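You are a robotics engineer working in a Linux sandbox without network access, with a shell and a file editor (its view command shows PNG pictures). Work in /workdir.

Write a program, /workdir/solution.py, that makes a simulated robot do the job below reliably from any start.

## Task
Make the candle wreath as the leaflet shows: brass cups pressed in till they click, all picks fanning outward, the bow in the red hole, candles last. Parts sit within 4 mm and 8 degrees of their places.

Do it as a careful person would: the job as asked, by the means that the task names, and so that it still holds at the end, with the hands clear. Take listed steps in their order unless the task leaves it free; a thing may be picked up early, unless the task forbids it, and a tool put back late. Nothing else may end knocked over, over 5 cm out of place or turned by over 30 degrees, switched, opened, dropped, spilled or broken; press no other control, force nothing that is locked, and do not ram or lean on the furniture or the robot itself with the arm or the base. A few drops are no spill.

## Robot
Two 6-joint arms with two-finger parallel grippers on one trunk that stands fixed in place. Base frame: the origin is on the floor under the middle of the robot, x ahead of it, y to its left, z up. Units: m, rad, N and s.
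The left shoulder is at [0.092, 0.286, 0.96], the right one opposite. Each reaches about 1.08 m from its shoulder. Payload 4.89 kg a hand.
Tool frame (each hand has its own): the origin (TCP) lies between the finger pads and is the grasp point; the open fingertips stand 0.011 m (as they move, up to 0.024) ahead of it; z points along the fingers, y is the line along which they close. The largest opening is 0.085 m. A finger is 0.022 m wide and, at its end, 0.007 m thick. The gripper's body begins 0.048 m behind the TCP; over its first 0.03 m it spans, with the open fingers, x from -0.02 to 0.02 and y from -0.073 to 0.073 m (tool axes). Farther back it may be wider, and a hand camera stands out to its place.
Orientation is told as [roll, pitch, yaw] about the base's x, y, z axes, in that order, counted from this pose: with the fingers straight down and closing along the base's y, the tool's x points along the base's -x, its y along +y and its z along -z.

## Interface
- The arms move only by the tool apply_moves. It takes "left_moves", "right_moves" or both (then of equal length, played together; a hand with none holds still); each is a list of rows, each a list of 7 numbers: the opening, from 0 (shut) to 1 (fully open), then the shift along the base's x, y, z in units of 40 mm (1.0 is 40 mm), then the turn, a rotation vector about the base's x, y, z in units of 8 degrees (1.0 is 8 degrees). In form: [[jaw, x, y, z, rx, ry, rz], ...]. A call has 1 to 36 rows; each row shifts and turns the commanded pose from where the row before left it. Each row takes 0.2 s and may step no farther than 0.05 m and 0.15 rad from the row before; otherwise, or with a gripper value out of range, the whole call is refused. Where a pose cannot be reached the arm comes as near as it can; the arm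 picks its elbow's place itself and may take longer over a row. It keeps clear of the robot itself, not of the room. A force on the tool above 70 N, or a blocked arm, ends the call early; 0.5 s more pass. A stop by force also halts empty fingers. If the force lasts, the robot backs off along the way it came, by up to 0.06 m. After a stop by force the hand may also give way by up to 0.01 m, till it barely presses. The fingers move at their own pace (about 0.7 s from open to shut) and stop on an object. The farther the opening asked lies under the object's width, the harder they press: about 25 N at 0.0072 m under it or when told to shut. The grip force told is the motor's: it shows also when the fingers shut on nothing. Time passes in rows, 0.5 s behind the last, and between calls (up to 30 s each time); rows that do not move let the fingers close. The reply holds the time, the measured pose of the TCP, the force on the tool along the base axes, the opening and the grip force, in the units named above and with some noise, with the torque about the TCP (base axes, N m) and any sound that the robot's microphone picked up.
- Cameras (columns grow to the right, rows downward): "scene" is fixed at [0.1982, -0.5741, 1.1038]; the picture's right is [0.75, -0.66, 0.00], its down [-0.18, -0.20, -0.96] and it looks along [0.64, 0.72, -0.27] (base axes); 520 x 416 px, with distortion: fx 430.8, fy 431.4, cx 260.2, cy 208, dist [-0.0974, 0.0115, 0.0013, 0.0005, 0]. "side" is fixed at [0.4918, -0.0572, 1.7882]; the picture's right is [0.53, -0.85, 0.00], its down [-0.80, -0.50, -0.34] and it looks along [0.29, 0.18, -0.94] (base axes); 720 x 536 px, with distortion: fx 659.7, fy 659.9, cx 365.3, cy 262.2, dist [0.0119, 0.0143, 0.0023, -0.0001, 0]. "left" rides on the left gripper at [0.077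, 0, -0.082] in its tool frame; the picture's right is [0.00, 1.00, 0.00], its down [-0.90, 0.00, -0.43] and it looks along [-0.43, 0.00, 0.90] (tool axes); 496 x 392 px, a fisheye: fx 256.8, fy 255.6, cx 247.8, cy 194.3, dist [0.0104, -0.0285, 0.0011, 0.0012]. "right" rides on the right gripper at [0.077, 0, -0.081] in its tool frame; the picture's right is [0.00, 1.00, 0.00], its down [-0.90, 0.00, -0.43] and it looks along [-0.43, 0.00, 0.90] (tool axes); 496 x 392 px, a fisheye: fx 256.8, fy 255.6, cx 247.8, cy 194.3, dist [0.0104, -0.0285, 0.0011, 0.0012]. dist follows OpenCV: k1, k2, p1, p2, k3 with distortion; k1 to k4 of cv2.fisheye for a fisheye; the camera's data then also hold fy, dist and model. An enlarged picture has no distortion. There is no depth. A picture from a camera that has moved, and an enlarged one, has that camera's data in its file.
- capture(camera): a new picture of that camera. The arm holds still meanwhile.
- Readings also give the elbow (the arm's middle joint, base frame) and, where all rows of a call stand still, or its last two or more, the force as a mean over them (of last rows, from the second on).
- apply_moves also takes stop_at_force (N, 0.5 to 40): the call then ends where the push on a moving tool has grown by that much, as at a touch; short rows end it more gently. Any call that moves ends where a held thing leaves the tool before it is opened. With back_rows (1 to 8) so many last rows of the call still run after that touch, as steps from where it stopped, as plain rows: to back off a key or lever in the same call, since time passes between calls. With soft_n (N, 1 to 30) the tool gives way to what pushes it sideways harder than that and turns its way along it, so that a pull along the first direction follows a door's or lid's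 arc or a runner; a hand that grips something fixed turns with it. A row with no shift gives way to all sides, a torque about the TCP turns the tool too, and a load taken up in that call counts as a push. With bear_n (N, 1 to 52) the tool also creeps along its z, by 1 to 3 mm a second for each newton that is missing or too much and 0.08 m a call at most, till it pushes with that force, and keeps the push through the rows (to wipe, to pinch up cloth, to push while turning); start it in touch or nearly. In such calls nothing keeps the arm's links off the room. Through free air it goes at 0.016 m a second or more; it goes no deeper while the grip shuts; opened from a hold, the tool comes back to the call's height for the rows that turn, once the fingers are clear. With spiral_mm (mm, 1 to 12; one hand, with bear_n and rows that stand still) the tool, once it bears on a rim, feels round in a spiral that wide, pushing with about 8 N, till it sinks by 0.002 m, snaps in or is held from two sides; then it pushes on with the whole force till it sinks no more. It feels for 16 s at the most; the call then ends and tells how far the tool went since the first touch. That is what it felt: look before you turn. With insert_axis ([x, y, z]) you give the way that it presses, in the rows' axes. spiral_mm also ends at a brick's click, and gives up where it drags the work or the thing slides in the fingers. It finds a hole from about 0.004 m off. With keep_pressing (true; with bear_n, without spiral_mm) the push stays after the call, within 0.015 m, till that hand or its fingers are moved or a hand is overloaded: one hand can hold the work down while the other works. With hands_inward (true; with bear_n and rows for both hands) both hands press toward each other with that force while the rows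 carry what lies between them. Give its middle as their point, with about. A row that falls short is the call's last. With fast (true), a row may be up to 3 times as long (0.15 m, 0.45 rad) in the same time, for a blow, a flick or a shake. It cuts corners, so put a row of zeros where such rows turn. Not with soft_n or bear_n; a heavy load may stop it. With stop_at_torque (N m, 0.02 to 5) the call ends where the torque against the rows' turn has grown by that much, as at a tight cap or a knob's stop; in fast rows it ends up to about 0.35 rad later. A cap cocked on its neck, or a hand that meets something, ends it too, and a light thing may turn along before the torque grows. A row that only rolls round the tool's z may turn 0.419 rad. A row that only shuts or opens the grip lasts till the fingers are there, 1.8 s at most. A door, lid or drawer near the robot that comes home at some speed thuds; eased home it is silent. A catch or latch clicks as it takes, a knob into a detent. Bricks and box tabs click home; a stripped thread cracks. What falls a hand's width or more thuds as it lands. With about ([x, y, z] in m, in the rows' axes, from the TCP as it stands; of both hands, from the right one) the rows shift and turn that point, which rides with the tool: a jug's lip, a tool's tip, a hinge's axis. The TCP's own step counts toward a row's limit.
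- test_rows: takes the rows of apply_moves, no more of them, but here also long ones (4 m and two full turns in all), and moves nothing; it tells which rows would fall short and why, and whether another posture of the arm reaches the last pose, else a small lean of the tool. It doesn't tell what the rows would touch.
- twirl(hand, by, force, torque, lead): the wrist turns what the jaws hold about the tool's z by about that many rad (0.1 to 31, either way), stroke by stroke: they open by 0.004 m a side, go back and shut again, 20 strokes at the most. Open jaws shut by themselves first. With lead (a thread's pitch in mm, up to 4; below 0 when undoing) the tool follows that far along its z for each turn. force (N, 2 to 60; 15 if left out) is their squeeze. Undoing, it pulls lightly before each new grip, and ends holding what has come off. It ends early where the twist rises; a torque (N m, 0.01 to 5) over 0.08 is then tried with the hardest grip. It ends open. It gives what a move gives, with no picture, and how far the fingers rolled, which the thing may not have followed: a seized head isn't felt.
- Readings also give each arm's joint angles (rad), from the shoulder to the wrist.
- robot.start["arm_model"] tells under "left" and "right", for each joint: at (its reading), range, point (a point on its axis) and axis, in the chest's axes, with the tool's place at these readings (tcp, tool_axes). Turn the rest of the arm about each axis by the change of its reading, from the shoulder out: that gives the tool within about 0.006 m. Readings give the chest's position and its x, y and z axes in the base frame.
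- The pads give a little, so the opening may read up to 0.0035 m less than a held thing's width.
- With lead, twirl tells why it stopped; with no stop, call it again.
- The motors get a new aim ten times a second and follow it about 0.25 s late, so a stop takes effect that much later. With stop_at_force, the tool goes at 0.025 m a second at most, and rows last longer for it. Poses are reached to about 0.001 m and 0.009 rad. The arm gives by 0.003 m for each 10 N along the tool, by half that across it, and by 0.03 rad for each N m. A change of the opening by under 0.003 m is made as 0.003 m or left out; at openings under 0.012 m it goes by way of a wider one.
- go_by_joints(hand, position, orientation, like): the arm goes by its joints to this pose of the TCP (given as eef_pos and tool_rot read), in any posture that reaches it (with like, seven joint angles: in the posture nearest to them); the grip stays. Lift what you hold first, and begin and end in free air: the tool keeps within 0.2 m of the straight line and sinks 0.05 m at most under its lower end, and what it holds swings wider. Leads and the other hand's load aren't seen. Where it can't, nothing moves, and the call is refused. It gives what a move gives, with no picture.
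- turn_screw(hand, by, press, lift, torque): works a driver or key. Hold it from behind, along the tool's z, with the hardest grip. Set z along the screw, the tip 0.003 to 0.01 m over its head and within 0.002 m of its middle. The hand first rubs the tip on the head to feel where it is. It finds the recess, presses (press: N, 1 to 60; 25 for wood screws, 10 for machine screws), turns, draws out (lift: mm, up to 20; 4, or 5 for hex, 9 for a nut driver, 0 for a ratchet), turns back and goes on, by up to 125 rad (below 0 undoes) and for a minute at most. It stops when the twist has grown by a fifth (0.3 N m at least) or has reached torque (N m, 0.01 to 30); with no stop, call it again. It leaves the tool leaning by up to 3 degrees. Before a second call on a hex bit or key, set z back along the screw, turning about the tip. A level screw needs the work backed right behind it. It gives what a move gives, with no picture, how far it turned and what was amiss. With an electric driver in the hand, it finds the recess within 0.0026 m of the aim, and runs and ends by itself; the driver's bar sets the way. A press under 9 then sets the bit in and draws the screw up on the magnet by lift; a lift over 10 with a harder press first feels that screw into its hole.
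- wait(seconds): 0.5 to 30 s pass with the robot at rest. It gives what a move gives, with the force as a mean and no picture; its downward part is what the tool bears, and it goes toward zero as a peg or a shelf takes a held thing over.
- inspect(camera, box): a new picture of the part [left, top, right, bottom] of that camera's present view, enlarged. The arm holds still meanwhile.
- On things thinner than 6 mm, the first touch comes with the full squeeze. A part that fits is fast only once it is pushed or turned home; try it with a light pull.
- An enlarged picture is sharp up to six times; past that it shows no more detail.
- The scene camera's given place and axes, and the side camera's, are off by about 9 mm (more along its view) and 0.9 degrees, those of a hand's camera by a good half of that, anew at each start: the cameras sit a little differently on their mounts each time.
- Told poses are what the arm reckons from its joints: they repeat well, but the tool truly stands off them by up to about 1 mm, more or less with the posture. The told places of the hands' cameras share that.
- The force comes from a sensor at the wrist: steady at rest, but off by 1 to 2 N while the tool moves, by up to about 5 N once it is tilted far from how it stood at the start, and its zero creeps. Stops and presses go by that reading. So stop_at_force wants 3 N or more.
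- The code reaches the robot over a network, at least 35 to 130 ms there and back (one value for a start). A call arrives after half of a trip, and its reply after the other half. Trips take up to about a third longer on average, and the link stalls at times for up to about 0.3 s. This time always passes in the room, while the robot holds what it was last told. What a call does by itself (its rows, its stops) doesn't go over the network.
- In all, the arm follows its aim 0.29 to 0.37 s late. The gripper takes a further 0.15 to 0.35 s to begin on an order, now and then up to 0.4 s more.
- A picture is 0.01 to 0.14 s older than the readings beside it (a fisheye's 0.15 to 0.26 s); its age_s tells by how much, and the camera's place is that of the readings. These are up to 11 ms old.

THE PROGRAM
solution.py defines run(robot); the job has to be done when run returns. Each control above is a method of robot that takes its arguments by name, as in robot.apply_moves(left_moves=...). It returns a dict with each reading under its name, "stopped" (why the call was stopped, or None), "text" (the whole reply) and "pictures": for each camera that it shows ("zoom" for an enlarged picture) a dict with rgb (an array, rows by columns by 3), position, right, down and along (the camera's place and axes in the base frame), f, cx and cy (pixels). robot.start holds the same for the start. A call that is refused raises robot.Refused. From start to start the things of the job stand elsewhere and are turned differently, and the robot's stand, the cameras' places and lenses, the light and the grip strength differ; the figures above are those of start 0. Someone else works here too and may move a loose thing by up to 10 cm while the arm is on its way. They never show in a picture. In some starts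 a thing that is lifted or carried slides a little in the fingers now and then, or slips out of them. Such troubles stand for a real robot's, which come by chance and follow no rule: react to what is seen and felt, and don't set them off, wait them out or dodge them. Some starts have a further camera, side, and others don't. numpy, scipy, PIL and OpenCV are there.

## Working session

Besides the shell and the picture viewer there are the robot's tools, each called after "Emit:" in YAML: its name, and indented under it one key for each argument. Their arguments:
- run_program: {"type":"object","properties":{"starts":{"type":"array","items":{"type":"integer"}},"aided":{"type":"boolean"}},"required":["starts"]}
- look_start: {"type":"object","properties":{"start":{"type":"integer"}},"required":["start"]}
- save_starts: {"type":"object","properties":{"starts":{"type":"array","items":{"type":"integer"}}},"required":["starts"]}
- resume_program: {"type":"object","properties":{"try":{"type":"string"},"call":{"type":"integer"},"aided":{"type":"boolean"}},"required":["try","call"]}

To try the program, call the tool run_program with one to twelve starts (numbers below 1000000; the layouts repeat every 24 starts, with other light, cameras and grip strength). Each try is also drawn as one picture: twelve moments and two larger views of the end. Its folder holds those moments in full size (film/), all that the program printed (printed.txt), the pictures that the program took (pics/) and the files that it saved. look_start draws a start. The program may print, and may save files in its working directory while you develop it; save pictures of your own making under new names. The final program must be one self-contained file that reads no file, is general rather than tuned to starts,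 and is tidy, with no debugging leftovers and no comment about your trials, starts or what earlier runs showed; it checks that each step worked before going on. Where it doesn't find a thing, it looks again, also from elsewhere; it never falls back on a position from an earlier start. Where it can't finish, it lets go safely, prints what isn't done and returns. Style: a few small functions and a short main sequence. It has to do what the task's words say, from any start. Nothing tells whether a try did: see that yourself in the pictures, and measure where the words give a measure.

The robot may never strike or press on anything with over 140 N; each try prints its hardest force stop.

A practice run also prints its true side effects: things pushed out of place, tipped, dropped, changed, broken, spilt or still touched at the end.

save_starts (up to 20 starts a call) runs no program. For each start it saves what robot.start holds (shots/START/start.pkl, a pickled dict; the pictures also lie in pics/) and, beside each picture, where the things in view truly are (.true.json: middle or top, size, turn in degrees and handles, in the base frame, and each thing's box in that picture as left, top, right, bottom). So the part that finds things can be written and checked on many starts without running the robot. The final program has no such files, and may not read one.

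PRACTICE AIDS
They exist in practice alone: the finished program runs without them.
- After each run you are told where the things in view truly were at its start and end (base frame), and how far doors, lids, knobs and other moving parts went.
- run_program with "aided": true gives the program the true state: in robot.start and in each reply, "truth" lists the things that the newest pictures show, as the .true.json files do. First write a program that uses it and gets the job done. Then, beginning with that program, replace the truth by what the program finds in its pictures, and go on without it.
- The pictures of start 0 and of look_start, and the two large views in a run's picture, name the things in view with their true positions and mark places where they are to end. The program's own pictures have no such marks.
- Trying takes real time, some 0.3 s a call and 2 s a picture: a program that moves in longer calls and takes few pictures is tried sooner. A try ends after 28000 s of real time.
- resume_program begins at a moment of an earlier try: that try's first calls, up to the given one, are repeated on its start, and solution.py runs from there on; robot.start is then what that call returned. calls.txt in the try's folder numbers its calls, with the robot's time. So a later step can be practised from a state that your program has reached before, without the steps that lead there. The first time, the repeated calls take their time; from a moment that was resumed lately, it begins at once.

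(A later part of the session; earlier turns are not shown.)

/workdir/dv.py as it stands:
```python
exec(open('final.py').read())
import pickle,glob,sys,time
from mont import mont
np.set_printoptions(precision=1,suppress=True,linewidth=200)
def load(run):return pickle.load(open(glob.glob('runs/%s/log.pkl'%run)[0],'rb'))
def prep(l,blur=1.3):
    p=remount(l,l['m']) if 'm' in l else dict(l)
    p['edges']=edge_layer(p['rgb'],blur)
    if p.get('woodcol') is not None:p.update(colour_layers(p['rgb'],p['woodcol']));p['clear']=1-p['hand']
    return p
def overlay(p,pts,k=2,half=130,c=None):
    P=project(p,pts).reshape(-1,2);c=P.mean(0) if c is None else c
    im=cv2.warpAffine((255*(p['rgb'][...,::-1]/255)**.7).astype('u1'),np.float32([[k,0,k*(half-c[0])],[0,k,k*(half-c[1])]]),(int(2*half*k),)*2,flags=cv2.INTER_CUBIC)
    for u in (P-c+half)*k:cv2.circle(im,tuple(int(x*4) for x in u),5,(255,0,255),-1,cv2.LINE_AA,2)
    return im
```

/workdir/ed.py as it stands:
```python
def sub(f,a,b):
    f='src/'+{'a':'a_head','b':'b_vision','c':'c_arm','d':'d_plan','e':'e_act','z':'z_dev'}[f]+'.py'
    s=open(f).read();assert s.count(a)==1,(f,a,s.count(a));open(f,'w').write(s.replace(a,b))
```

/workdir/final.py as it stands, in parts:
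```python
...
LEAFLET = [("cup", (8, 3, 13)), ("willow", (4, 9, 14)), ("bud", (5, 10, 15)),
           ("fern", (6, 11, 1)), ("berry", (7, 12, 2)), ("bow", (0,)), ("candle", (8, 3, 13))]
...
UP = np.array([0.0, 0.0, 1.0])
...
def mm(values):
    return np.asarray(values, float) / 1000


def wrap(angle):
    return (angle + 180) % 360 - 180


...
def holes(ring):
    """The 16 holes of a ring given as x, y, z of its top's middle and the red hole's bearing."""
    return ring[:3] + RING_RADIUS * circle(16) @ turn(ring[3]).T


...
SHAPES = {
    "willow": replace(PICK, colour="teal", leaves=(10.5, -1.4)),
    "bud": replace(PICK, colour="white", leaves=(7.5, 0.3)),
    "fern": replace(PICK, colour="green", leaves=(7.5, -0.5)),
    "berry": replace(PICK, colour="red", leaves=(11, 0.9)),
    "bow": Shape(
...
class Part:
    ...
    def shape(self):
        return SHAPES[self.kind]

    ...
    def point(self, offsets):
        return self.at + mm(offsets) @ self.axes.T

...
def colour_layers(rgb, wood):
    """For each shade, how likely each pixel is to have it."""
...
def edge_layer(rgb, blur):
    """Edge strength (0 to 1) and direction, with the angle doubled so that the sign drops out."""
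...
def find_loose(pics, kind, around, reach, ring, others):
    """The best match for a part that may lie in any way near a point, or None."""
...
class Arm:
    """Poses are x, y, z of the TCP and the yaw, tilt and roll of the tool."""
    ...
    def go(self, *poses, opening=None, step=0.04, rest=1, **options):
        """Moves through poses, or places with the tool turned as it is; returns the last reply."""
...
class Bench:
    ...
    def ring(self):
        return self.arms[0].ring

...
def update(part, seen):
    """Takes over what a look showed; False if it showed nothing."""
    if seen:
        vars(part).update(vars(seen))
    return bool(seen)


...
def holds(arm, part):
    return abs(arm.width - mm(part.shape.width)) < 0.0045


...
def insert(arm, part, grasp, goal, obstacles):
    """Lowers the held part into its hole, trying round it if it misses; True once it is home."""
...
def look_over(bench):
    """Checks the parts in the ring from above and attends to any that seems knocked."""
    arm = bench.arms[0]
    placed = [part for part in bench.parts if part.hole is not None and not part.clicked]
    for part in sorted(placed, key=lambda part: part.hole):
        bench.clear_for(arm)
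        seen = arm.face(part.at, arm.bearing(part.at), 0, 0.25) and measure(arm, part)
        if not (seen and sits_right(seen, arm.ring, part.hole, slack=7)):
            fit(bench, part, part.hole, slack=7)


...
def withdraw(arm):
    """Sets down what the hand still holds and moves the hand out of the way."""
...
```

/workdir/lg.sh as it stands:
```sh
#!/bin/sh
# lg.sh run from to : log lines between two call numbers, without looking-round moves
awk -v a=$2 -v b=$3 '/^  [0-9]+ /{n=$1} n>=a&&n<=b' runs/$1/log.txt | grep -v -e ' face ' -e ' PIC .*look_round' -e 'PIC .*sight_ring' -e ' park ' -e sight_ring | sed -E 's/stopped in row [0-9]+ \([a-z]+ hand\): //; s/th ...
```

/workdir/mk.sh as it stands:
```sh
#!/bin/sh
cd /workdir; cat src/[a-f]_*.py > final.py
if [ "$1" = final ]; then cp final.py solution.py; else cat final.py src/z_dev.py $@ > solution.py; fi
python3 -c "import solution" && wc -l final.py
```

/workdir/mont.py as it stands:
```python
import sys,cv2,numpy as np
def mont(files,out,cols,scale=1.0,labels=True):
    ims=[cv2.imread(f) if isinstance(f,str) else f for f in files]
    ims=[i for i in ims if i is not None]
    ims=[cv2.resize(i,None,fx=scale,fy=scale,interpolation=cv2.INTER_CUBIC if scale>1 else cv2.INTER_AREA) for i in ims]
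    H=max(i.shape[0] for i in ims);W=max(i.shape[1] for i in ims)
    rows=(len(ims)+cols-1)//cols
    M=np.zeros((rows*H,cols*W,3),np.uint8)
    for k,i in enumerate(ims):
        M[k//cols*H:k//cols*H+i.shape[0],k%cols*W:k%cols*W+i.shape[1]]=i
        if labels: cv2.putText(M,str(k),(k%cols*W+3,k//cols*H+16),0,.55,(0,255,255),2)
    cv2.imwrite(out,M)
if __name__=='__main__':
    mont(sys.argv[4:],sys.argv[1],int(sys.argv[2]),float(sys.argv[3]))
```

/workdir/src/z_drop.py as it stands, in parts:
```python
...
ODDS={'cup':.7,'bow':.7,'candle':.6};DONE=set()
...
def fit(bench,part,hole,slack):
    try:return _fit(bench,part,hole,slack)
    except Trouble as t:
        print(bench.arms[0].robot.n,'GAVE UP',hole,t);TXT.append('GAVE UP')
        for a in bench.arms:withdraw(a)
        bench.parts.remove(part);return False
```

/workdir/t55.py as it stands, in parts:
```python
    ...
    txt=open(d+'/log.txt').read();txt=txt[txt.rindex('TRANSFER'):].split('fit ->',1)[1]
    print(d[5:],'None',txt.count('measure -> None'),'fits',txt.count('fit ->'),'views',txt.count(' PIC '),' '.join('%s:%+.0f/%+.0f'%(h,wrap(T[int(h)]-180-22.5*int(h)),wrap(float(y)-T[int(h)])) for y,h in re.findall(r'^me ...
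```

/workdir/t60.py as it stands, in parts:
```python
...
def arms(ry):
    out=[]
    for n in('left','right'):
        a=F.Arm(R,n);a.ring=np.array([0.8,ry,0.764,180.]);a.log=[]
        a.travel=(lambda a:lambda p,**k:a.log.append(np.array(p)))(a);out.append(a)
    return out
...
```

```bash
cd /workdir && cat > t61.py <<'E'
from dv import *
d='runs/'+sys.argv[1];want=[int(x) for x in sys.argv[2:]]
L=pickle.load(open(d+'/log.pkl','rb'));ring=L[-1]['ringpose'];hist={}
for l in L:
    for t in l['truth'] or []:
        if 'candle' in t['name']:continue
        c=np.array(t['centre']);r=np.linalg.norm(c[:2]-ring[:2])
        if abs(r-.129)<.01 and c[2]<.785:
            h=int(round(wrap(np.degrees(np.arctan2(*(c-ring[:3])[1::-1]))-ring[3])/22.5))%16
            e=wrap(t['yaw']-180-22.5*h);H=hist.setdefault(h,[])
            if not H or abs(H[-1][2]-e)>=1:H.append((l['n'],l['t'],e))
for h in want:print(h,' '.join('n%d/%ds:%+.1f'%x for x in hist[h]))
E
python t61.py 032_start50 1 5 9 11 15; python t61.py 032_start45 1 5 11 15;  python t61.py 032_start49 1 5 7 11 15; python t61.py 032_start47 1 5 7 11 15;python t61.py 032_start46 1 5 7 11 15; grep -E "^measure" runs/032_start50/log.txt | tail -17 | sed -E 's/\[.*\] //' | tr '\n' ' ' | sed 's/measure -> //g; s/ ([0-9.]*s)//g'
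```

```text
1 n312/608s:+0.5 n414/840s:-0.5 n597/1171s:-1.5 n602/1192s:-2.5 n607/1213s:-3.5 n613/1238s:-4.5 n628/1280s:-6.5 n634/1305s:-7.5
5 n180/357s:+0.5 n247/494s:-0.5 n459/934s:-1.5 n597/1171s:-2.5 n602/1192s:-4.5 n607/1213s:-6.5 n613/1238s:-7.5
9 n153/306s:+1.5 n161/321s:+0.5 n284/554s:-0.5 n592/1148s:-1.5 n607/1213s:-2.5 n613/1238s:-3.5 n628/1280s:-4.5 n634/1305s:-5.5
11 n298/581s:-3.5 n414/840s:-2.5 n602/1192s:-1.5 n613/1238s:-0.5 n628/1280s:+0.5 n634/1305s:+3.5
15 n270/525s:-2.5 n334/655s:-1.5 n597/1171s:-0.5 n602/1192s:+0.5 n607/1213s:+1.5 n613/1238s:+2.5 n628/1280s:+3.5 n634/1305s:+5.5
1 n962/2043s:+1.5 n979/2076s:+0.5 n1798/3847s:-0.5 n1803/3869s:-1.5 n1808/3890s:-2.5 n1814/3915s:-3.5 n1874/4057s:-5.5
5 n893/1904s:-0.5 n906/1930s:-1.5 n994/2105s:-2.5 n1803/3869s:-3.5 n1808/3890s:-4.5 n1814/3915s:-6.5 n1874/4057s:-7.5
11 n948/2016s:-1.5 n1798/3847s:-0.5 n1803/3869s:+0.5 n1814/3915s:+1.5 n1868/4033s:+2.5 n1874/4057s:+4.5
15 n920/1958s:-1.5 n957/2035s:-0.5 n1798/3847s:+0.5 n1803/3869s:+1.5 n1808/3890s:+3.5 n1814/3915s:+4.5 n1874/4057s:+5.5 n1910/4102s:+6.5
1 n741/1555s:+1.5 n1064/2217s:+0.5 n1069/2238s:-0.5 n1074/2259s:-1.5 n1079/2281s:-2.5 n1359/2805s:-3.5
5 n608/1299s:+1.5 n722/1521s:+0.5 n1018/2147s:-0.5 n1069/2238s:-2.5 n1074/2259s:-4.5 n1079/2281s:-6.5 n1089/2298s:-7.5
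7 n755/1586s:-0.5 n777/1631s:+0.5 n813/1708s:+5.5 n890/1876s:+0.5 n1064/2217s:+2.5 n1069/2238s:+3.5 n1074/2259s:+4.5 n1079/2281s:+6.5 n1315/2713s:+7.5
11 n727/1528s:-1.5 n934/1970s:-0.5 n1069/2238s:+0.5 n1074/2259s:+2.5 n1079/2281s:+4.5 n1089/2298s:+5.5 n1315/2713s:+6.5
15 n689/1450s:-4.5 n699/1472s:-0.5 n768/1612s:+0.5 n1059/2195s:+1.5 n1064/2217s:+2.5 n1069/2238s:+3.5 n1074/2259s:+4.5 n1079/2281s:+6.5 n1354/2798s:+7.5
1 n410/804s:+2.5 n564/1120s:+1.5 n585/1167s:+2.5 n624/1250s:+1.5 n988/2028s:+0.5
5 n272/547s:+3.5 n285/573s:+2.5 n829/1693s:+1.5
7 n511/1037s:-5.5 n521/1059s:-2.5 n585/1167s:-1.5 n1047/2151s:-0.5
11 n371/751s:-11.5 n380/766s:-1.5 n555/1101s:-0.5 n1002/2056s:+0.5
15 n299/602s:+0.5 n424/834s:+1.5 n624/1250s:+2.5 n829/1693s:+3.5 n1090/2203s:+4.5
1 n341/700s:+1.5 n420/862s:+0.5
5 n272/558s:+0.5 n313/645s:-0.5 n438/892s:-1.5
7 n355/731s:+2.5 n397/817s:+3.5
11 n327/672s:-1.5 n350/723s:-0.5
15 n299/615s:-0.5 n322/664s:+0.5 n425/869s:+1.5
bow(y175.8 t7 h0 s0.65) fern(y-163.5 t8 h1 s0.69) berry(y-135.1 t8 h2 s0.74) candle(y20 t0 h3 s0.90) willow(y-90.0 t8 h4 s0.82) bud(y-74.8 t7 h5 s0.71) bud(y-74.2 t7 h5 s0.66) fern(y-44.6 t8 h6 s0.66) berry(y-22.8 t8 h7 s0.74) candle(y-60 t0 h8 s0.72) willow(y18.1 t8 h9 s0.74) bud(y45.4 t8 h10 s0.66) fern(y72.2 t7 h11 s0.66) berry(y89.4 t8 h12 s0.69) candle(y0 t0 h13 s0.80) willow(y136.9 t7 h14 s0.62) bud(y162.0 t8 h15 s0.63) 
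```

```bash
cd /workdir && python - <<'E'
from ed import sub
sub('e','''    return abs(arm.width - mm(part.shape.width)) < 0.0045
''','''    return -4.5 < 1000 * arm.width - part.shape.width < 6.5
''')
sub('e','''part.hole, slack=7)):
            fit(bench, part, part.hole, slack=7)''','''part.hole, slack=6)):
            fit(bench, part, part.hole, slack=6)''')
E
cat > src/z_tmp.py <<'E'
RESUME=('032_start49',207);ODDS=dict.fromkeys(SHAPES,0);ODDS['cup']=1
E
./mk.sh src/z_drop.py src/z_tmp.py
```

```text
1236 final.py
```

Emit:
resume_program:
  try: "032_start49"
  call: 207
  aided: true

```text
start 49: the program ran to its end; ended at 1044 s after 314 calls; force stops 0; side effects: none; picture: runs/033_start49/film.png
truly, at the start (base frame, m): dinner candle middle [0.925, -0.099, 0.79], turned -90.0 degrees; dinner candle middle [0.925, -0.15, 0.79], turned -90.0 degrees; dinner candle middle [0.925, -0.201, 0.79], turned -90.0 degrees; willow pick middle [0.835, 0.426, 0.769], turned 90.0 degrees; willow pick middle [0.833, -0.275, 0.769], turned -90.0 degrees; willow pick middle [0.671, 0.425, 0.769], turned 90.0 degrees; bud pick middle [0.67, -0.276, 0.769], turned -90.0 degrees; bud pick middle [0.67, -0.155, 0.769], turned -90.0 degrees; bud pick middle [0.752, 0.305, 0.769], turned 90.0 degrees; fern pick middle [0.752, -0.156, 0.769], turned -90.0 degrees; fern pick middle [0.752, -0.275, 0.769], turned -90.0 degrees; fern pick middle [0.67, 0.306, 0.769], turned 90.0 degrees; berry pick middle [0.833, -0.156, 0.769], turned -90.0 degrees; berry pick middle [0.753, 0.426, 0.769], turned 90.0 degrees; berry pick middle [0.835, 0.306, 0.769], turned 90.0 degrees; bow pick middle [0.925, -0.286, 0.777], turned -90.0 degrees
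truly, at the end (base frame, m): dinner candle middle [0.894, 0.075, 0.818], turned -50.0 degrees; dinner candle middle [0.763, -0.012, 0.818], turned -90.0 degrees; dinner candle middle [0.763, 0.163, 0.818], turned -89.0 degrees; willow pick middle [0.709, 0.166, 0.773], turned 135.0 degrees; willow pick middle [0.799, -0.054, 0.773], turned -91.0 degrees; willow pick middle [0.919, 0.125, 0.773], turned 24.0 degrees; bud pick middle [0.85, -0.044, 0.773], turned -67.0 degrees; bud pick middle [0.682, 0.126, 0.773], turned 154.0 degrees; bud pick middle [0.892, 0.166, 0.773], turned 45.0 degrees; fern pick middle [0.892, -0.016, 0.773], turned -45.0 degrees; fern pick middle [0.681, 0.025, 0.773], turned -156.0 degrees; fern pick middle [0.85, 0.194, 0.773], turned 67.0 degrees; berry pick middle [0.708, -0.016, 0.773], turned -135.0 degrees; berry pick middle [0.8, 0.204, 0.773], turned 91.0 degrees; berry pick middle [0.919, 0.025, 0.773], turned -23.0 degrees; bow pick middle [0.672, 0.073, 0.781], turned -177.0 degrees
49 DROP cup
87 again cup t42 s0.46 c3 -> 8
107 DROP cup
146 again cup t45 s0.45 c3 -> 3
167 DROP cup
205 again cup t171 s0.30 c56 -> None
248 again cup t43 s0.47 c2 -> 13
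The wreath is finished.
```

```bash
cd /workdir && cat > src/z_drop2.py <<'E'
import os
RNG=np.random.default_rng(int.from_bytes(os.urandom(4),'little'))
ODDS={'cup':1,'bow':0,'candle':.3};DONE=set()
_c=carry
def carry(arm,part,pose,obstacles):
    if part in DONE or RNG.random()>ODDS.get(part.kind,.25):return _c(arm,part,pose,obstacles)
    DONE.add(part);legs=[0]
    def glide(*poses,step=.04):
        legs[0]+=1
        if legs[0]==1:return Arm.glide(arm,*poses,step=step)
        f=RNG.uniform(0,.85);Arm.glide(arm,arm.goal+f*(poses[0]-arm.goal),step=step)
        arm.go(opening=0.05);print(arm.robot.n,'DROP',part.kind,'%.1f'%f);TXT.append('DROP')
        arm.go(opening=0.05,rest=2)
        return arm.go(opening=0)
    arm.glide=glide
    try:return _c(arm,part,pose,obstacles)
    finally:del arm.glide
_fit=fit
def fit(bench,part,hole,slack):
    try:return _fit(bench,part,hole,slack)
    except Trouble as t:
        print(bench.arms[0].robot.n,'GAVE UP',hole,t);TXT.append('GAVE UP')
        for a in bench.arms:withdraw(a)
        bench.parts.remove(part);return False
E
./mk.sh src/z_drop2.py
```

```text
1236 final.py
```

Emit:
run_program:
  starts: [51,52,53,54,55]
  aided: true

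```text
start 51: the program ran to its end; ended at 3318 s after 1596 calls; force stops 0; side effects: none; picture: runs/034_start51/film.png
truly, at the start (base frame, m): dinner candle middle [0.925, -0.149, 0.79], turned -90.0 degrees; dinner candle middle [0.925, -0.2, 0.79], turned -90.0 degrees; dinner candle middle [0.925, -0.251, 0.79], turned -90.0 degrees; willow pick middle [0.835, 0.376, 0.769], turned 90.0 degrees; willow pick middle [0.833, -0.325, 0.769], turned -90.0 degrees; willow pick middle [0.671, 0.375, 0.769], turned 90.0 degrees; bud pick middle [0.67, -0.326, 0.769], turned -90.0 degrees; bud pick middle [0.67, -0.205, 0.769], turned -90.0 degrees; bud pick middle [0.752, 0.255, 0.769], turned 90.0 degrees; fern pick middle [0.752, -0.206, 0.769], turned -90.0 degrees; fern pick middle [0.752, -0.325, 0.769], turned -90.0 degrees; fern pick middle [0.67, 0.256, 0.769], turned 90.0 degrees; berry pick middle [0.833, -0.206, 0.769], turned -90.0 degrees; berry pick middle [0.753, 0.376, 0.769], turned 90.0 degrees; berry pick middle [0.835, 0.256, 0.769], turned 90.0 degrees; bow pick middle [0.925, -0.336, 0.777], turned -90.0 degrees
truly, at the end (base frame, m): dinner candle middle [0.896, 0.025, 0.818], turned -50.0 degrees; dinner candle middle [0.763, -0.063, 0.818], turned -81.0 degrees; dinner candle middle [0.763, 0.113, 0.818], turned -90.0 degrees; willow pick middle [0.708, 0.116, 0.773], turned 135.0 degrees; willow pick middle [0.799, -0.104, 0.773], turned -91.0 degrees; willow pick middle [0.919, 0.075, 0.773], turned 24.0 degrees; bud pick middle [0.892, 0.116, 0.773], turned 45.0 degrees; bud pick middle [0.768, -0.137, 0.759], turned -21.0 degrees; bud pick middle [0.68, 0.074, 0.773], turned 159.0 degrees; fern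 pick middle [0.68, -0.023, 0.773], turned -160.0 degrees; fern pick middle [0.892, -0.066, 0.773], turned -45.0 degrees; fern pick middle [0.849, 0.144, 0.773], turned 68.0 degrees; berry pick middle [0.708, -0.066, 0.773], turned -135.0 degrees; berry pick middle [0.92, -0.024, 0.773], turned -19.0 degrees; berry pick middle [0.8, 0.154, 0.773], turned 90.0 degrees; bow pick middle [0.672, 0.025, 0.781], turned -179.0 degrees
49 DROP cup 0.6
88 again cup t44 s0.51 c2 -> 8
110 DROP cup 0.4
149 again cup t45 s0.49 c3 -> 3
169 DROP cup 0.8
208 again cup t42 s0.42 c3 -> 13
270 DROP bud 0.5
422 again bud t92 s0.26 c59 -> None
789 again bud t93 s0.28 c57 -> None
830 GAVE UP 5 the bud cannot be fitted
896 DROP fern 0.1
937 again fern t3 s0.34 c2 -> 1
978 again fern t3 s0.35 c2 -> 1
1019 again fern t3 s0.35 c3 -> 1
1060 again fern t3 s0.35 c3 -> 1
1101 again fern t3 s0.34 c2 -> 1
1142 again fern t3 s0.34 c3 -> 1
1183 again fern t3 s0.33 c2 -> 1
1225 again fern t4 s0.36 c5 -> 1
1239 again fern t7 s0.82 c1 -> 1
1270 DROP berry 0.3
1309 again berry t4 s0.39 c2 -> 7
1403 DROP candle 0.7
1444 again candle t89 s0.38 c31 -> None
1488 again candle t87 s0.27 c11 -> 3
587 SHIFT candle [ 0.  0. -7.] 0
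1563 again willow t7 s0.78 c7 -> 4
The wreath is finished.

start 52: the program ran to its end; ended at 3636 s after 1725 calls; force stops 0; side effects: none; picture: runs/034_start52/film.png
truly, at the start (base frame, m): dinner candle middle [0.925, -0.049, 0.79], turned -90.0 degrees; dinner candle middle [0.925, -0.1, 0.79], turned -90.0 degrees; dinner candle middle [0.925, -0.151, 0.79], turned -90.0 degrees; willow pick middle [0.835, 0.476, 0.769], turned 90.0 degrees; willow pick middle [0.833, -0.225, 0.769], turned -90.0 degrees; willow pick middle [0.671, 0.475, 0.769], turned 90.0 degrees; bud pick middle [0.67, -0.226, 0.769], turned -90.0 degrees; bud pick middle [0.67, -0.105, 0.769], turned -90.0 degrees; bud pick middle [0.752, 0.355, 0.769], turned 90.0 degrees; fern pick middle [0.752, -0.106, 0.769], turned -90.0 degrees; fern pick middle [0.752, -0.225, 0.769], turned -90.0 degrees; fern pick middle [0.67, 0.356, 0.769], turned 90.0 degrees; berry pick middle [0.833, -0.106, 0.769], turned -90.0 degrees; berry pick middle [0.753, 0.476, 0.769], turned 90.0 degrees; berry pick middle [0.835, 0.356, 0.769], turned 90.0 degrees; bow pick middle [0.925, -0.236, 0.777], turned -90.0 degrees
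truly, at the end (base frame, m): dinner candle middle [0.894, 0.126, 0.818], turned -70.0 degrees; dinner candle middle [0.763, 0.212, 0.818], turned -92.0 degrees; dinner candle middle [0.764, 0.037, 0.818], turned -92.0 degrees; willow pick middle [0.919, 0.174, 0.773], turned 21.0 degrees; willow pick middle [0.8, -0.004, 0.773], turned -91.0 degrees; willow pick middle [0.707, 0.215, 0.773], turned 136.0 degrees; bud pick middle [0.81, -0.089, 0.76], turned -107.0 degrees; bud pick middle [0.681, 0.175, 0.773], turned 155.0 degrees; bud pick middle [0.891, 0.217, 0.773], turned 46.0 degrees; fern pick middle [0.679, 0.078, 0.773], turned -164.0 degrees; fern pick middle [0.892, 0.035, 0.773], turned -44.0 degrees; fern pick middle [0.85, 0.244, 0.774], turned 65.0 degrees; berry pick middle [0.708, 0.034, 0.773], turned -136.0 degrees; berry pick middle [0.801, 0.254, 0.773], turned 86.0 degrees; berry pick middle [0.919, 0.076, 0.773], turned -22.0 degrees; bow pick middle [0.672, 0.123, 0.781], turned -178.0 degrees
49 DROP cup 0.0
25 SHIFT cup [ 0.  0. -6.] 0
143 again cup t42 s0.50 c2 -> 8
163 DROP cup 0.8
202 again cup t1 s0.42 c0 -> 3
222 DROP cup 0.8
261 again cup t96 s0.37 c15 -> 13
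353 again cup t43 s0.48 c2 -> 13
416 DROP bud 0.6
495 again bud t32 s0.24 c118 -> 5
550 again bud t32 s0.25 c126 -> 5
602 again bud t33 s0.24 c128 -> 5
641 again bud t32 s0.24 c11 -> 5
720 again bud t49 s0.21 c124 -> 5
872 again bud t18 s0.23 c25 -> None
950 again bud t30 s0.25 c30 -> None
1029 again bud t30 s0.23 c129 -> 5
1093 GAVE UP 5 the bud cannot be fitted
1103 DROP bud 0.2
1142 again bud t4 s0.32 c1 -> 10
442 SHIFT bud [-14.  -2.   1.] 27
1155 again bud t7 s0.76 c1 -> 10
463 SHIFT berry [2. 1. 0.] 4
  1245 l 2759 carry [0.7824, 0.2904, 0.8787] [ -0.9 -19.5  40.1] F[-0.6, 0.1, 0.3] w0.0504   heard: thud
1245 DROP berry 0.7
1284 again berry t4 s0.41 c1 -> 12
1323 DROP berry 0.8
1362 again berry t60 s0.35 c4 -> 2
513 SHIFT berry [ 0. -2.  0.] 5
1375 again berry t8 s0.87 c2 -> 2
1384 again berry t8 s0.86 c3 -> 2
536 SHIFT candle [ 0.  0. -4.] 0
  1454 r 3157 carry [0.9185, -0.1451, 0.9452] [  0.3 -15.   30. ] F[-1.9, -0.6, 0.8] w0.0507   heard: thud
1454 DROP candle 0.0
1503 again candle t105 s0.39 c49 -> None
1547 again candle t87 s0.30 c11 -> 3
577 SHIFT candle [ 0.  0. -3.] 0
  1601 r 3449 carry [0.8131, 0.1075, 0.9729] [  0.  -25.3  30. ] F[-3.7, -0.1, 1.1] w0.0507   heard: thud
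1601 DROP candle 0.7
1641 again candle t0 s0.37 c0 -> 13
614 SHIFT candle [ 0.  0. -5.] 0
The wreath is finished.

start 53: the program ran to its end; ended at 3375 s after 1560 calls; force stops 0; side effects: none; picture: runs/034_start53/film.png
truly, at the start (base frame, m): dinner candle middle [0.925, -0.099, 0.79], turned -90.0 degrees; dinner candle middle [0.925, -0.15, 0.79], turned -90.0 degrees; dinner candle middle [0.925, -0.201, 0.79], turned -90.0 degrees; willow pick middle [0.835, 0.426, 0.769], turned 90.0 degrees; willow pick middle [0.833, -0.275, 0.769], turned -90.0 degrees; willow pick middle [0.671, 0.425, 0.769], turned 90.0 degrees; bud pick middle [0.67, -0.276, 0.769], turned -90.0 degrees; bud pick middle [0.67, -0.155, 0.769], turned -90.0 degrees; bud pick middle [0.752, 0.305, 0.769], turned 90.0 degrees; fern pick middle [0.752, -0.156, 0.769], turned -90.0 degrees; fern pick middle [0.752, -0.275, 0.769], turned -90.0 degrees; fern pick middle [0.67, 0.306, 0.769], turned 90.0 degrees; berry pick middle [0.833, -0.156, 0.769], turned -90.0 degrees; berry pick middle [0.753, 0.426, 0.769], turned 90.0 degrees; berry pick middle [0.835, 0.306, 0.769], turned 90.0 degrees; bow pick middle [0.925, -0.286, 0.777], turned -90.0 degrees
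truly, at the end (base frame, m): dinner candle middle [0.893, 0.07, 0.818], turned -70.0 degrees; dinner candle middle [0.762, -0.017, 0.818], turned -70.0 degrees; dinner candle middle [0.761, 0.158, 0.818], turned -90.0 degrees; willow pick middle [0.917, 0.12, 0.773], turned 23.0 degrees; willow pick middle [0.798, -0.059, 0.773], turned -90.0 degrees; willow pick middle [0.706, 0.161, 0.773], turned 135.0 degrees; bud pick middle [0.844, -0.05, 0.773], turned -75.0 degrees; bud pick middle [0.678, 0.118, 0.773], turned 162.0 degrees; bud pick middle [0.893, 0.158, 0.773], turned 37.0 degrees; fern pick middle [0.891, -0.02, 0.773], turned -45.0 degrees; fern pick middle [0.68, 0.019, 0.773], turned -156.0 degrees; fern pick middle [0.843, 0.191, 0.773], turned 77.0 degrees; berry pick middle [0.706, -0.021, 0.773], turned -135.0 degrees; berry pick middle [0.856, 0.177, 0.781], turned -1.0 degrees; berry pick middle [0.797, 0.199, 0.773], turned 92.0 degrees; bow pick middle [0.67, 0.068, 0.781], turned -178.0 degrees
49 DROP cup 0.2
88 again cup t175 s0.26 c64 -> None
128 again cup t6 s0.31 c1 -> 8
149 DROP cup 0.6
188 again cup t96 s0.37 c10 -> 3
210 DROP cup 0.7
249 again cup t2 s0.42 c1 -> 13
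289 again cup t99 s0.44 c10 -> 13
311 DROP willow 0.5
390 again willow t107 s0.27 c48 -> None
434 again willow t19 s0.35 c3 -> 4
449 again willow t8 s0.81 c2 -> 4
480 DROP willow 0.7
519 again willow t94 s0.36 c39 -> None
562 again willow t19 s0.37 c3 -> 14
575 again willow t7 s0.81 c4 -> 14
652 DROP fern 0.8
691 again fern t71 s0.36 c26 -> None
734 again fern t15 s0.38 c1 -> 11
747 again fern t8 s0.76 c1 -> 11
795 DROP berry 0.7
847 again berry t145 s0.27 c156 -> None
899 again berry t145 s0.25 c155 -> None
925 again berry t145 s0.28 c157 -> None
977 again berry t147 s0.26 c156 -> None
1030 again berry t144 s0.25 c155 -> None
1107 again berry t145 s0.23 c149 -> None
1184 again berry t143 s0.25 c161 -> None
1237 again berry t142 s0.23 c155 -> None
1315 again berry t142 s0.25 c158 -> None
1379 GAVE UP 7 the berry cannot be fitted
1491 again fern t8 s0.51 c1 -> 11
1497 again fern t8 s0.64 c1 -> 11
1503 again fern t8 s0.68 c1 -> 11
1509 again fern t7 s0.64 c2 -> 11
1515 again fern t8 s0.72 c4 -> 11
1521 again fern t8 s0.67 c3 -> 11
1527 again fern t8 s0.63 c7 -> 11
1533 again fern t8 s0.62 c5 -> 11
1539 again fern t8 s0.60 c5 -> 11
1545 again fern t7 s0.64 c4 -> 11
1549 GAVE UP 11 the fern cannot be fitted
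The wreath is finished.

start 54: the program ran to its end; ended at 1728 s after 852 calls; force stops 0; side effects: none; picture: runs/034_start54/film.png
truly, at the start (base frame, m): dinner candle middle [0.925, -0.199, 0.79], turned -90.0 degrees; dinner candle middle [0.925, -0.25, 0.79], turned -90.0 degrees; dinner candle middle [0.925, -0.301, 0.79], turned -90.0 degrees; willow pick middle [0.835, 0.326, 0.769], turned 90.0 degrees; willow pick middle [0.833, -0.375, 0.769], turned -90.0 degrees; willow pick middle [0.671, 0.325, 0.769], turned 90.0 degrees; bud pick middle [0.67, -0.376, 0.769], turned -90.0 degrees; bud pick middle [0.67, -0.255, 0.769], turned -90.0 degrees; bud pick middle [0.752, 0.205, 0.769], turned 90.0 degrees; fern pick middle [0.752, -0.256, 0.769], turned -90.0 degrees; fern pick middle [0.752, -0.375, 0.769], turned -90.0 degrees; fern pick middle [0.67, 0.206, 0.769], turned 90.0 degrees; berry pick middle [0.833, -0.256, 0.769], turned -90.0 degrees; berry pick middle [0.753, 0.326, 0.769], turned 90.0 degrees; berry pick middle [0.835, 0.206, 0.769], turned 90.0 degrees; bow pick middle [0.925, -0.386, 0.777], turned -90.0 degrees
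truly, at the end (base frame, m): dinner candle middle [0.895, -0.025, 0.818], turned -70.0 degrees; dinner candle middle [0.763, -0.113, 0.818], turned -98.0 degrees; dinner candle middle [0.763, 0.063, 0.818], turned -90.0 degrees; willow pick middle [0.92, 0.024, 0.773], turned 21.0 degrees; willow pick middle [0.797, -0.154, 0.773], turned -95.0 degrees; willow pick middle [0.709, 0.066, 0.773], turned 135.0 degrees; bud pick middle [0.891, 0.067, 0.773], turned 45.0 degrees; bud pick middle [0.848, -0.145, 0.773], turned -69.0 degrees; bud pick middle [0.681, 0.024, 0.773], turned 159.0 degrees; fern pick middle [0.892, -0.116, 0.773], turned -45.0 degrees; fern pick middle [0.68, -0.073, 0.773], turned -160.0 degrees; fern pick middle [0.849, 0.094, 0.773], turned 67.0 degrees; berry pick middle [0.708, -0.116, 0.773], turned -135.0 degrees; berry pick middle [0.919, -0.075, 0.773], turned -22.0 degrees; berry pick middle [0.8, 0.104, 0.773], turned 91.0 degrees; bow pick middle [0.672, -0.025, 0.781], turned -179.0 degrees
49 DROP cup 0.0
76 DROP cup 0.4
115 again cup t97 s0.40 c34 -> None
158 again cup t43 s0.46 c2 -> 3
180 DROP cup 0.3
219 again cup t5 s0.40 c1 -> 13
241 DROP willow 0.3
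282 again willow t51 s0.33 c47 -> None
324 again willow t1 s0.37 c4 -> 4
337 again willow t8 s0.83 c2 -> 4
382 DROP bud 0.7
423 again bud t94 s0.33 c47 -> None
469 again bud t18 s0.35 c2 -> 5
482 again bud t8 s0.77 c1 -> 5
  507 r 1100 carry [0.6909, -0.3017, 0.8782] [ -0.4 -18.  -86.2] F[0.4, 0.0, -0.8] w0.0504   heard: thud
507 DROP bud 0.1
548 again bud t2 s0.35 c3 -> 10
562 again bud t7 s0.75 c1 -> 10
  713 r 1517 carry [0.8927, -0.2216, 0.9445] [  0.1 -10.1 -26.2] F[0.7, 0.1, -0.8] w0.0504   heard: thud
713 DROP candle 0.2
754 again candle t0 s0.35 c0 -> 3
242 SHIFT candle [ 0.  0. -4.] 0
The wreath is finished.

start 55: the program ran to its end; ended at 5358 s after 2554 calls; force stops 0; side effects: none; picture: runs/034_start55/film.png
truly, at the start (base frame, m): dinner candle middle [0.925, -0.149, 0.79], turned -90.0 degrees; dinner candle middle [0.925, -0.2, 0.79], turned -90.0 degrees; dinner candle middle [0.925, -0.251, 0.79], turned -90.0 degrees; willow pick middle [0.835, 0.376, 0.769], turned 90.0 degrees; willow pick middle [0.833, -0.325, 0.769], turned -90.0 degrees; willow pick middle [0.671, 0.375, 0.769], turned 90.0 degrees; bud pick middle [0.67, -0.326, 0.769], turned -90.0 degrees; bud pick middle [0.67, -0.205, 0.769], turned -90.0 degrees; bud pick middle [0.752, 0.255, 0.769], turned 90.0 degrees; fern pick middle [0.752, -0.206, 0.769], turned -90.0 degrees; fern pick middle [0.752, -0.325, 0.769], turned -90.0 degrees; fern pick middle [0.67, 0.256, 0.769], turned 90.0 degrees; berry pick middle [0.833, -0.206, 0.769], turned -90.0 degrees; berry pick middle [0.753, 0.376, 0.769], turned 90.0 degrees; berry pick middle [0.835, 0.256, 0.769], turned 90.0 degrees; bow pick middle [0.925, -0.336, 0.777], turned -90.0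 degrees
truly, at the end (base frame, m): dinner candle middle [0.763, 0.113, 0.818], turned -90.0 degrees; dinner candle middle [0.895, 0.026, 0.818], turned -110.0 degrees; dinner candle middle [0.764, -0.063, 0.818], turned -90.0 degrees; willow pick middle [0.706, 0.113, 0.773], turned 143.0 degrees; willow pick middle [0.8, -0.104, 0.773], turned -90.0 degrees; willow pick middle [0.722, 0.142, 0.754], turned -147.0 degrees; bud pick middle [0.743, -0.152, 0.763], turned -67.0 degrees; bud pick middle [0.85, -0.093, 0.773], turned -66.0 degrees; bud pick middle [0.68, 0.073, 0.773], turned 161.0 degrees; fern pick middle [0.893, -0.065, 0.773], turned -43.0 degrees; fern pick middle [0.681, -0.025, 0.773], turned -156.0 degrees; fern pick middle [0.849, 0.144, 0.773], turned 68.0 degrees; berry pick middle [0.709, -0.066, 0.773], turned -135.0 degrees; berry pick middle [0.919, -0.025, 0.773], turned -22.0 degrees; berry pick middle [0.8, 0.154, 0.773], turned 90.0 degrees; bow pick middle [0.672, 0.025, 0.781], turned 179.0 degrees
49 DROP cup 0.6
88 again cup t44 s0.53 c2 -> 8
110 DROP cup 0.6
149 again cup t1 s0.44 c1 -> 3
169 DROP cup 0.6
208 again cup t3 s0.41 c1 -> 13
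243 DROP willow 0.6
964 GAVE UP 9 the willow cannot be fitted
974 DROP willow 0.4
1013 again willow t102 s0.36 c47 -> None
1056 again willow t19 s0.38 c3 -> 14
461 SHIFT willow [ 4. -2.  1.] 9
462 SHIFT willow [ 4. -2.  1.] 8
463 SHIFT willow [ 3. -1.  0.] 5
1103 DROP bud 0.5
1182 again bud t32 s0.22 c131 -> 10
1356 again bud t34 s0.21 c130 -> 10
1409 again bud t27 s0.26 c134 -> 10
1509 again bud t20 s0.28 c141 -> 10
1587 again bud t32 s0.23 c129 -> 10
1661 again bud t25 s0.25 c119 -> 10
1727 GAVE UP 10 the bud cannot be fitted
1822 again fern t2 s0.38 c1 -> 6
1828 DROP fern 0.6
1907 again fern t50 s0.27 c115 -> 6
817 SHIFT fern [ 1. -6. -6.] 11
1921 again fern t7 s0.79 c3 -> 6
1935 again bud t8 s0.61 c1 -> 5
1949 again willow t7 s0.65 c2 -> 14
2007 DROP berry 0.5
2046 again berry t2 s0.43 c4 -> 12
2084 DROP berry 0.3
2238 again berry t64 s0.23 c28 -> None
2318 again berry t41 s0.26 c131 -> None
2362 again berry t15 s0.40 c5 -> 2
2375 again berry t8 s0.86 c3 -> 2
2428 again willow t14 s0.38 c1 -> 4
2441 again willow t8 s0.83 c1 -> 4
The wreath is finished.
```

```bash
cd /workdir && f(){ ./lg.sh $1 $2 $3 200 | grep -E "^TRANSFER|take \[|^take|carry|insert ->|set_down" | sed -E 's/F\[[^]]*\]//; s/hNone //; s/ -> [a-z]+\(\[.*//' | cut -c1-130 | grep -v "w0.02[67][0-9] *$" | head -${4:-8}; echo; }; f 034_start51 937 985 6; f 034_start51 422 430 4; f 034_start52 495 560 9; f 034_start55 1182 1365 8; python - <<'E'
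import pickle
from PIL import Image,ImageDraw
W=Image.new('RGB',(6*260,4*260))
for r,(run,n) in enumerate((('034_start51',937),('034_start51',422),('034_start52',495),('034_start55',1182))):
    L=[p for p in pickle.load(open('runs/%s/log.pkl'%run,'rb')) if p['n']<=n][-6:]
    for k,p in enumerate(L):
        im=Image.fromarray(p['rgb']);im.thumbnail((260,260));W.paste(im,(k*260,r*260))
W.save('/tmp/m.png')
E
```

```text
TRANSFER [fern([0.7494, -0.1481, 0.7581] y-104.8 t3 s0.34) plan(right c1.7 [0.748, -0.148, 0.802, -75.105, 11.952, 1.474]
  939 r 1991 take [0.7472, -0.1427, 0.8269] [  1.7 -12.  -75.2]  w0.0272 <8N TOUCH
take -> None (0.0s)
TRANSFER [fern([0.7489, -0.1484, 0.7584] y-100.0 t3 s0.35) plan(right c1.7 [0.748, -0.148, 0.802, -70.288, 12.494, 1.147]
  980 r 2086 take [0.7468, -0.1432, 0.8267] [  1.4 -12.3 -70.2]  w0.0272 <8N TOUCH
take -> None (0.0s)

TRANSFER [bud([0.7345, -0.12, 0.7511] y-61.5 t92 s0.26) plan(right c58.7 [0.744, -0.115, 0.772, 26.593, -11.795, 0.284]
  424 r 888 take [0.7512, -0.1105, 0.8086] [ 0.4 12.1 26.7]  w0.0268 <8N TOUCH
take -> None (0.0s)

TRANSFER [bud([0.8095, 0.2346, 0.7355] y168.6 t32 s0.24) plan(left c117.5 [0.8, 0.219, 0.785, -127.27, -1.929, -3.462]
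  498 l 1069 take [0.8011, 0.2173, 0.7897] [  -3.1    2.  -127.3]  w0.0264 <8N TOUCH
  500 l 1072 take [0.8012, 0.2172, 0.7901] [  -3.2    2.  -127.3]  w0.0000   
take -> None (0.0s)
TRANSFER [bud([0.8062, 0.2361, 0.7356] y99.4 t32 s0.25) plan(left c125.5 [0.8, 0.209, 0.78, 76.108, 57.033, 0.106]
  552 l 1194 take [0.7931, 0.1768, 0.8103] [ -0.7 -55.9  76.3]  w0.0267 <8N TOUCH
take -> None (0.0s)

TRANSFER [bud([0.8494, 0.1253, 0.7394] y145.9 t32 s0.22) plan(left c131.1 [0.836, 0.108, 0.785, -155.659, -24.397, -13.865]
  1185 l 2496 take [0.8334, 0.1045, 0.7951] [ -13.8   24.5 -156. ]  w0.0269 <8N TOUCH
take -> None (0.0s)
TRANSFER [bud([0.8088, 0.1374, 0.7379] y174.0 t34 s0.21) plan(left c130.3 [0.799, 0.117, 0.781, -133.027, -22.932, -8.426]
  1359 l 2877 take [0.7983, 0.1114, 0.7932] [  -8.1   22.9 -132.8]  w0.0269 <8N TOUCH
take -> None (0.0s)
```

View /tmp/m.png

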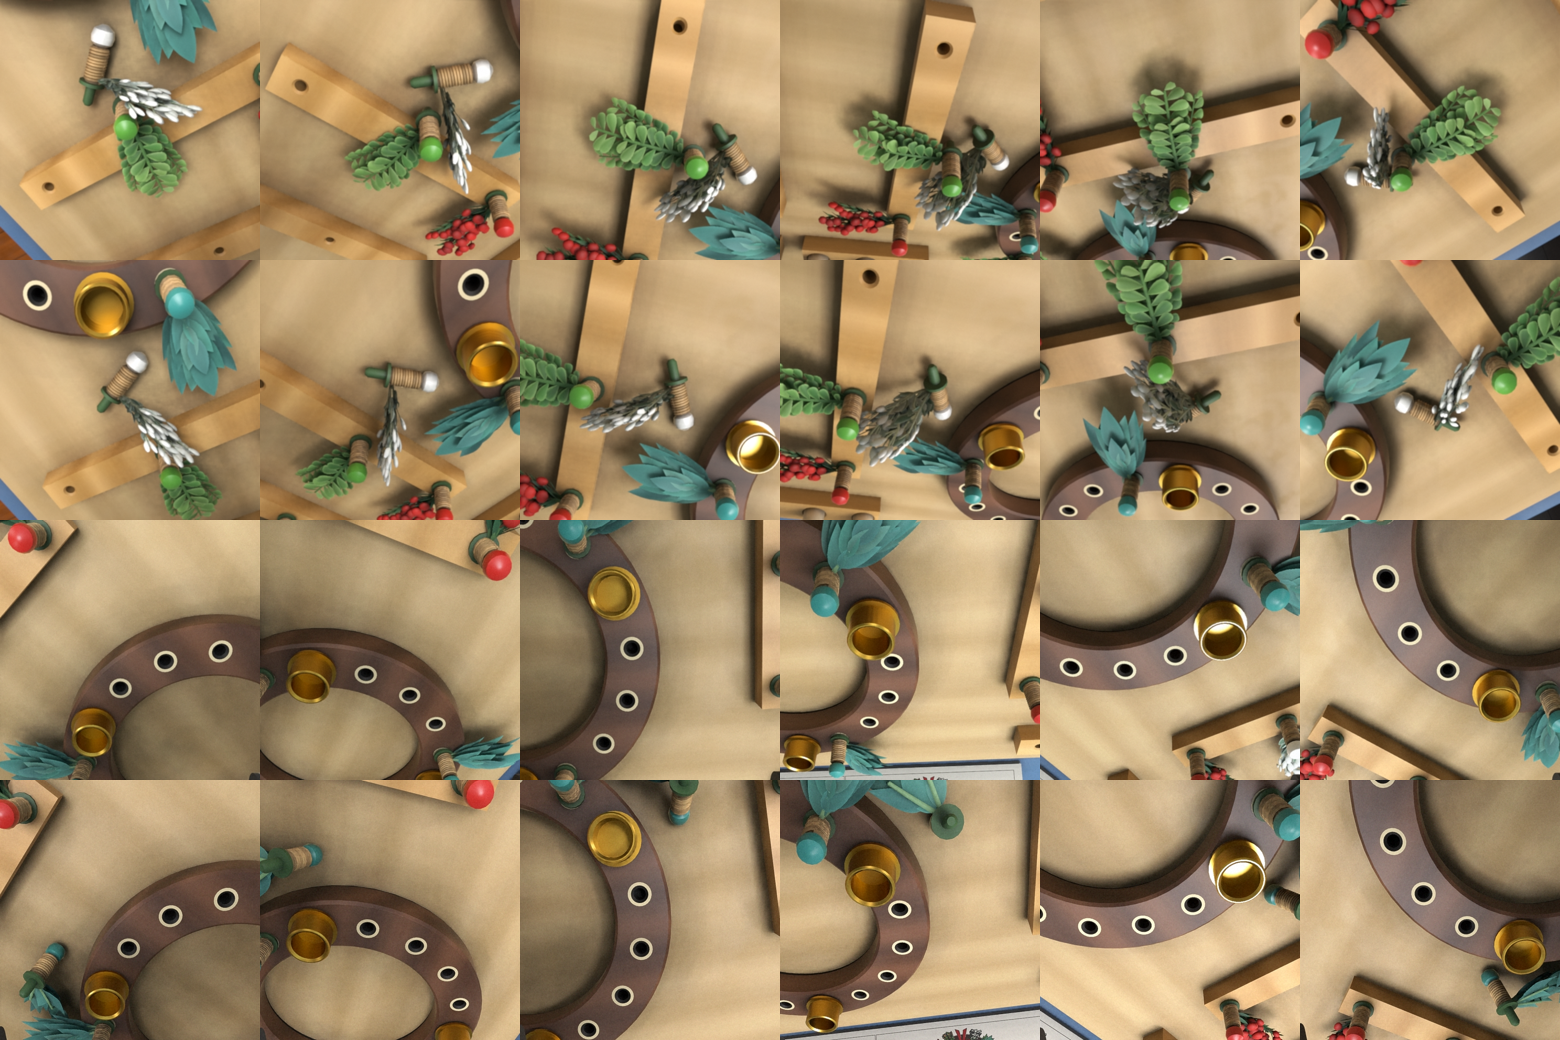

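```bash
cd /workdir && cp final.py /tmp/oldf.py && python - <<'E'
from ed import sub
sub('b','''    marks = np.c_[holes(ring)[[0, *LEAFLET[0][1]]], np.full(4, 0.011)]
''','''    marks = np.c_[holes(ring), [0.011 if i in (0, *LEAFLET[0][1]) else 0.007 for i in range(16)]]
''')
E
./mk.sh >/dev/null; nproc; cat > t62.py <<'E'
import os;os.environ['OMP_NUM_THREADS']=os.environ['OPENBLAS_NUM_THREADS']='1'
import pickle,sys,glob,numpy as np,cv2,collections
from multiprocessing import Pool
sys.path.insert(0,'/tmp');import oldf,final
cv2.setNumThreads(1)
def groups():
    for d in sorted(glob.glob('runs/03[24]_*')):
        G=collections.OrderedDict()
        for l in pickle.load(open(d+'/log.pkl','rb')):
            k=l['cur'].get('look')
            if k and k['kind'] not in('cup',):G.setdefault(k['id'],[]).append(l)
        seen=collections.Counter()
        for i,g in G.items():
            k=g[0]['cur']['look'];key=(k['kind'],k['close'],sum(p['hole'] is not None for p in k['parts']));seen[key]+=1
            if len(g)>2 and seen[key]<=(2 if k['close'] else 4):yield d[5:],i,g
def one(a):
    d,i,g=a;k=g[0]['cur']['look'];out=[]
    T={tuple(np.round(t['centre'],2)):t for l in g for t in l['truth'] if k['kind'] in t['name']}
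    for M in(oldf,final):
        pics=[]
        for l in g:
            p=dict(l);p.update(M.colour_layers(p['rgb'],p['woodcol']));p['clear']=1-p['hand'];p['edges']=M.edge_layer(p['rgb'],1.3 if k['close'] else .9);pics.append(p)
        oth=[M.Part(**p) for p in k['parts']]
        f=M.find_loose(pics,k['kind'],np.r_[k['point'][:2],g[0]['ringpose'][2]-.01],.07 if k['close'] else .16,g[0]['ringpose'],oth)
        mid=lambda p:p.point([0,0,49] if p.kind=='candle' else [34,0,15 if p.kind=='bow' else 10])
        ts=[t for t in T.values() if all(np.linalg.norm(mid(o)-t['centre'])>.015 for o in oth if o.kind==k['kind'])]
        e=min([np.linalg.norm(mid(f)-t['centre'])*1e3 for t in ts],default=-1) if f else -1
        out.append((round(float(f.score),2) if f else 0,int(e)))
    near=any(abs(np.array(t['centre'][:2])-k['point'][:2]).max()<(.06 if k['close'] else .15) for t in ts)
    return d,i,k['kind'],k['close'],near,out
if __name__=='__main__':
    with Pool(os.cpu_count()) as P:R=list(P.imap(one,groups()))
    pickle.dump(R,open('/tmp/R.pkl','wb'))
    for j in(0,1):
        for close in(False,True):
            r=[x for x in R if x[3]==close]
            ok=[x[5][j][0] for x in r if x[4] and 0<=x[5][j][1]<12]
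            print('old new'.split()[j],'close' if close else 'wide','near',sum(x[4] for x in r),'right',len(ok),'low',sorted(ok)[:6],'false top',sorted([(x[5][j][0],x[2]) for x in r if not 0<=x[5][j][1]<30])[-6:])
E
timeout 570 python t62.py
```

```text
2
```

```bash
cd /workdir && sed -i "s/if k and k\['kind'\] not in('cup',)/if k and k['kind'] in sys.argv[1:]/" t62.py && (python t62.py bud > /tmp/t62.out 2>&1; cat /tmp/t62.out; python - <<'E'
import pickle
for x in pickle.load(open('/tmp/R.pkl','rb')):print(x[0][-2:],x[1],'C' if x[3] else 'w','near' if x[4] else '-',*x[5],end=' | ')
E
)
```

```text
old wide near 11 right 5 low [0.26, 0.28, 0.29, 0.29, 0.3] false top [(0.17, 'bud'), (0.19, 'bud'), (0.21, 'bud'), (0.22, 'bud'), (0.22, 'bud'), (0.23, 'bud')]
old close near 6 right 6 low [0.26, 0.33, 0.33, 0.34, 0.35, 0.35] false top [(0.15, 'bud'), (0.16, 'bud'), (0.22, 'bud'), (0.24, 'bud'), (0.25, 'bud')]
new wide near 11 right 6 low [0.19, 0.26, 0.28, 0.29, 0.29, 0.3] false top [(0.15, 'bud'), (0.16, 'bud'), (0.17, 'bud'), (0.17, 'bud'), (0.18, 'bud'), (0.19, 'bud')]
new close near 6 right 6 low [0.26, 0.33, 0.33, 0.34, 0.35, 0.35] false top [(0.13, 'bud'), (0.13, 'bud'), (0.13, 'bud'), (0.18, 'bud'), (0.19, 'bud')]
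49 630 w near (0.29, 4) (0.29, 4) | 49 642 C near (0.34, 2) (0.34, 3) | 50 202 w near (0.29, 5) (0.29, 7) | 50 214 C near (0.33, 5) (0.33, 4) | 51 285 w near (0.19, 134) (0.19, 9) | 51 298 w - (0.23, 275) (0.2, 4) | 51 311 w - (0.15, 616) (0.16, 356) | 51 323 w near (0.17, 75) (0.17, 128) | 51 336 C - (0.15, 286) (0.13, 243) | 51 409 C near (0.26, 7) (0.26, 8) | 52 431 w near (0.13, 178) (0.17, 212) | 52 444 w - (0.22, 312) (0.13, 382) | 52 457 w - (0.13, 413) (0.15, 677) | 52 469 w near (0.14, 94) (0.14, 185) | 52 482 C - (0.24, 322) (0.13, 262) | 52 537 C - (0.25, 343) (0.13, 285) | 54 397 w near (0.26, 4) (0.26, 4) | 54 410 C near (0.33, 4) (0.33, 4) | 54 443 w near (0.3, 5) (0.3, 5) | 54 456 C near (0.35, 4) (0.35, 4) | 54 522 w near (0.28, 4) (0.28, 4) | 54 535 C near (0.35, 3) (0.35, 3) | 55 1118 w near (0.21, 138) (0.18, 49) | 55 1131 w - (0.22, 274) (0.18, 15) | 55 1144 w - (0.15, 263) (0.15, 262) | 55 1156 w near (0.17, 143) (0.19, 127) | 55 1169 C - (0.22, 284) (0.18, 324) | 55 1222 C - (0.16, 279) (0.19, 299) | 
```

```bash
cd /workdir && python t62.py fern berry candle > /tmp/t62.out 2>&1; cat /tmp/t62.out; python - <<'E'
import pickle
for x in pickle.load(open('/tmp/R.pkl','rb')):
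    (a,ea),(b,eb)=x[5]
    if (0<=ea<12)!=(0<=eb<12) or (0<=ea<12 and abs(a-b)>.03):print(x[0][-2:],x[1],x[2],'C' if x[3] else 'w',*x[5],end=' | ')
E
```

```text
old wide near 39 right 35 low [0.19, 0.2, 0.21, 0.23, 0.23, 0.23] false top [(0.17, 'candle'), (0.17, 'candle'), (0.2, 'berry'), (0.24, 'berry'), (0.24, 'berry'), (0.26, 'berry')]
old close near 35 right 35 low [0.17, 0.23, 0.25, 0.26, 0.26, 0.26] false top []
new wide near 39 right 35 low [0.19, 0.2, 0.2, 0.23, 0.23, 0.23] false top [(0.18, 'candle'), (0.2, 'berry'), (0.2, 'candle'), (0.24, 'berry'), (0.25, 'berry'), (0.25, 'berry')]
new close near 35 right 35 low [0.17, 0.19, 0.26, 0.26, 0.26, 0.26] false top []
55 2225 berry C (0.23, 10) (0.19, 5) | 
```

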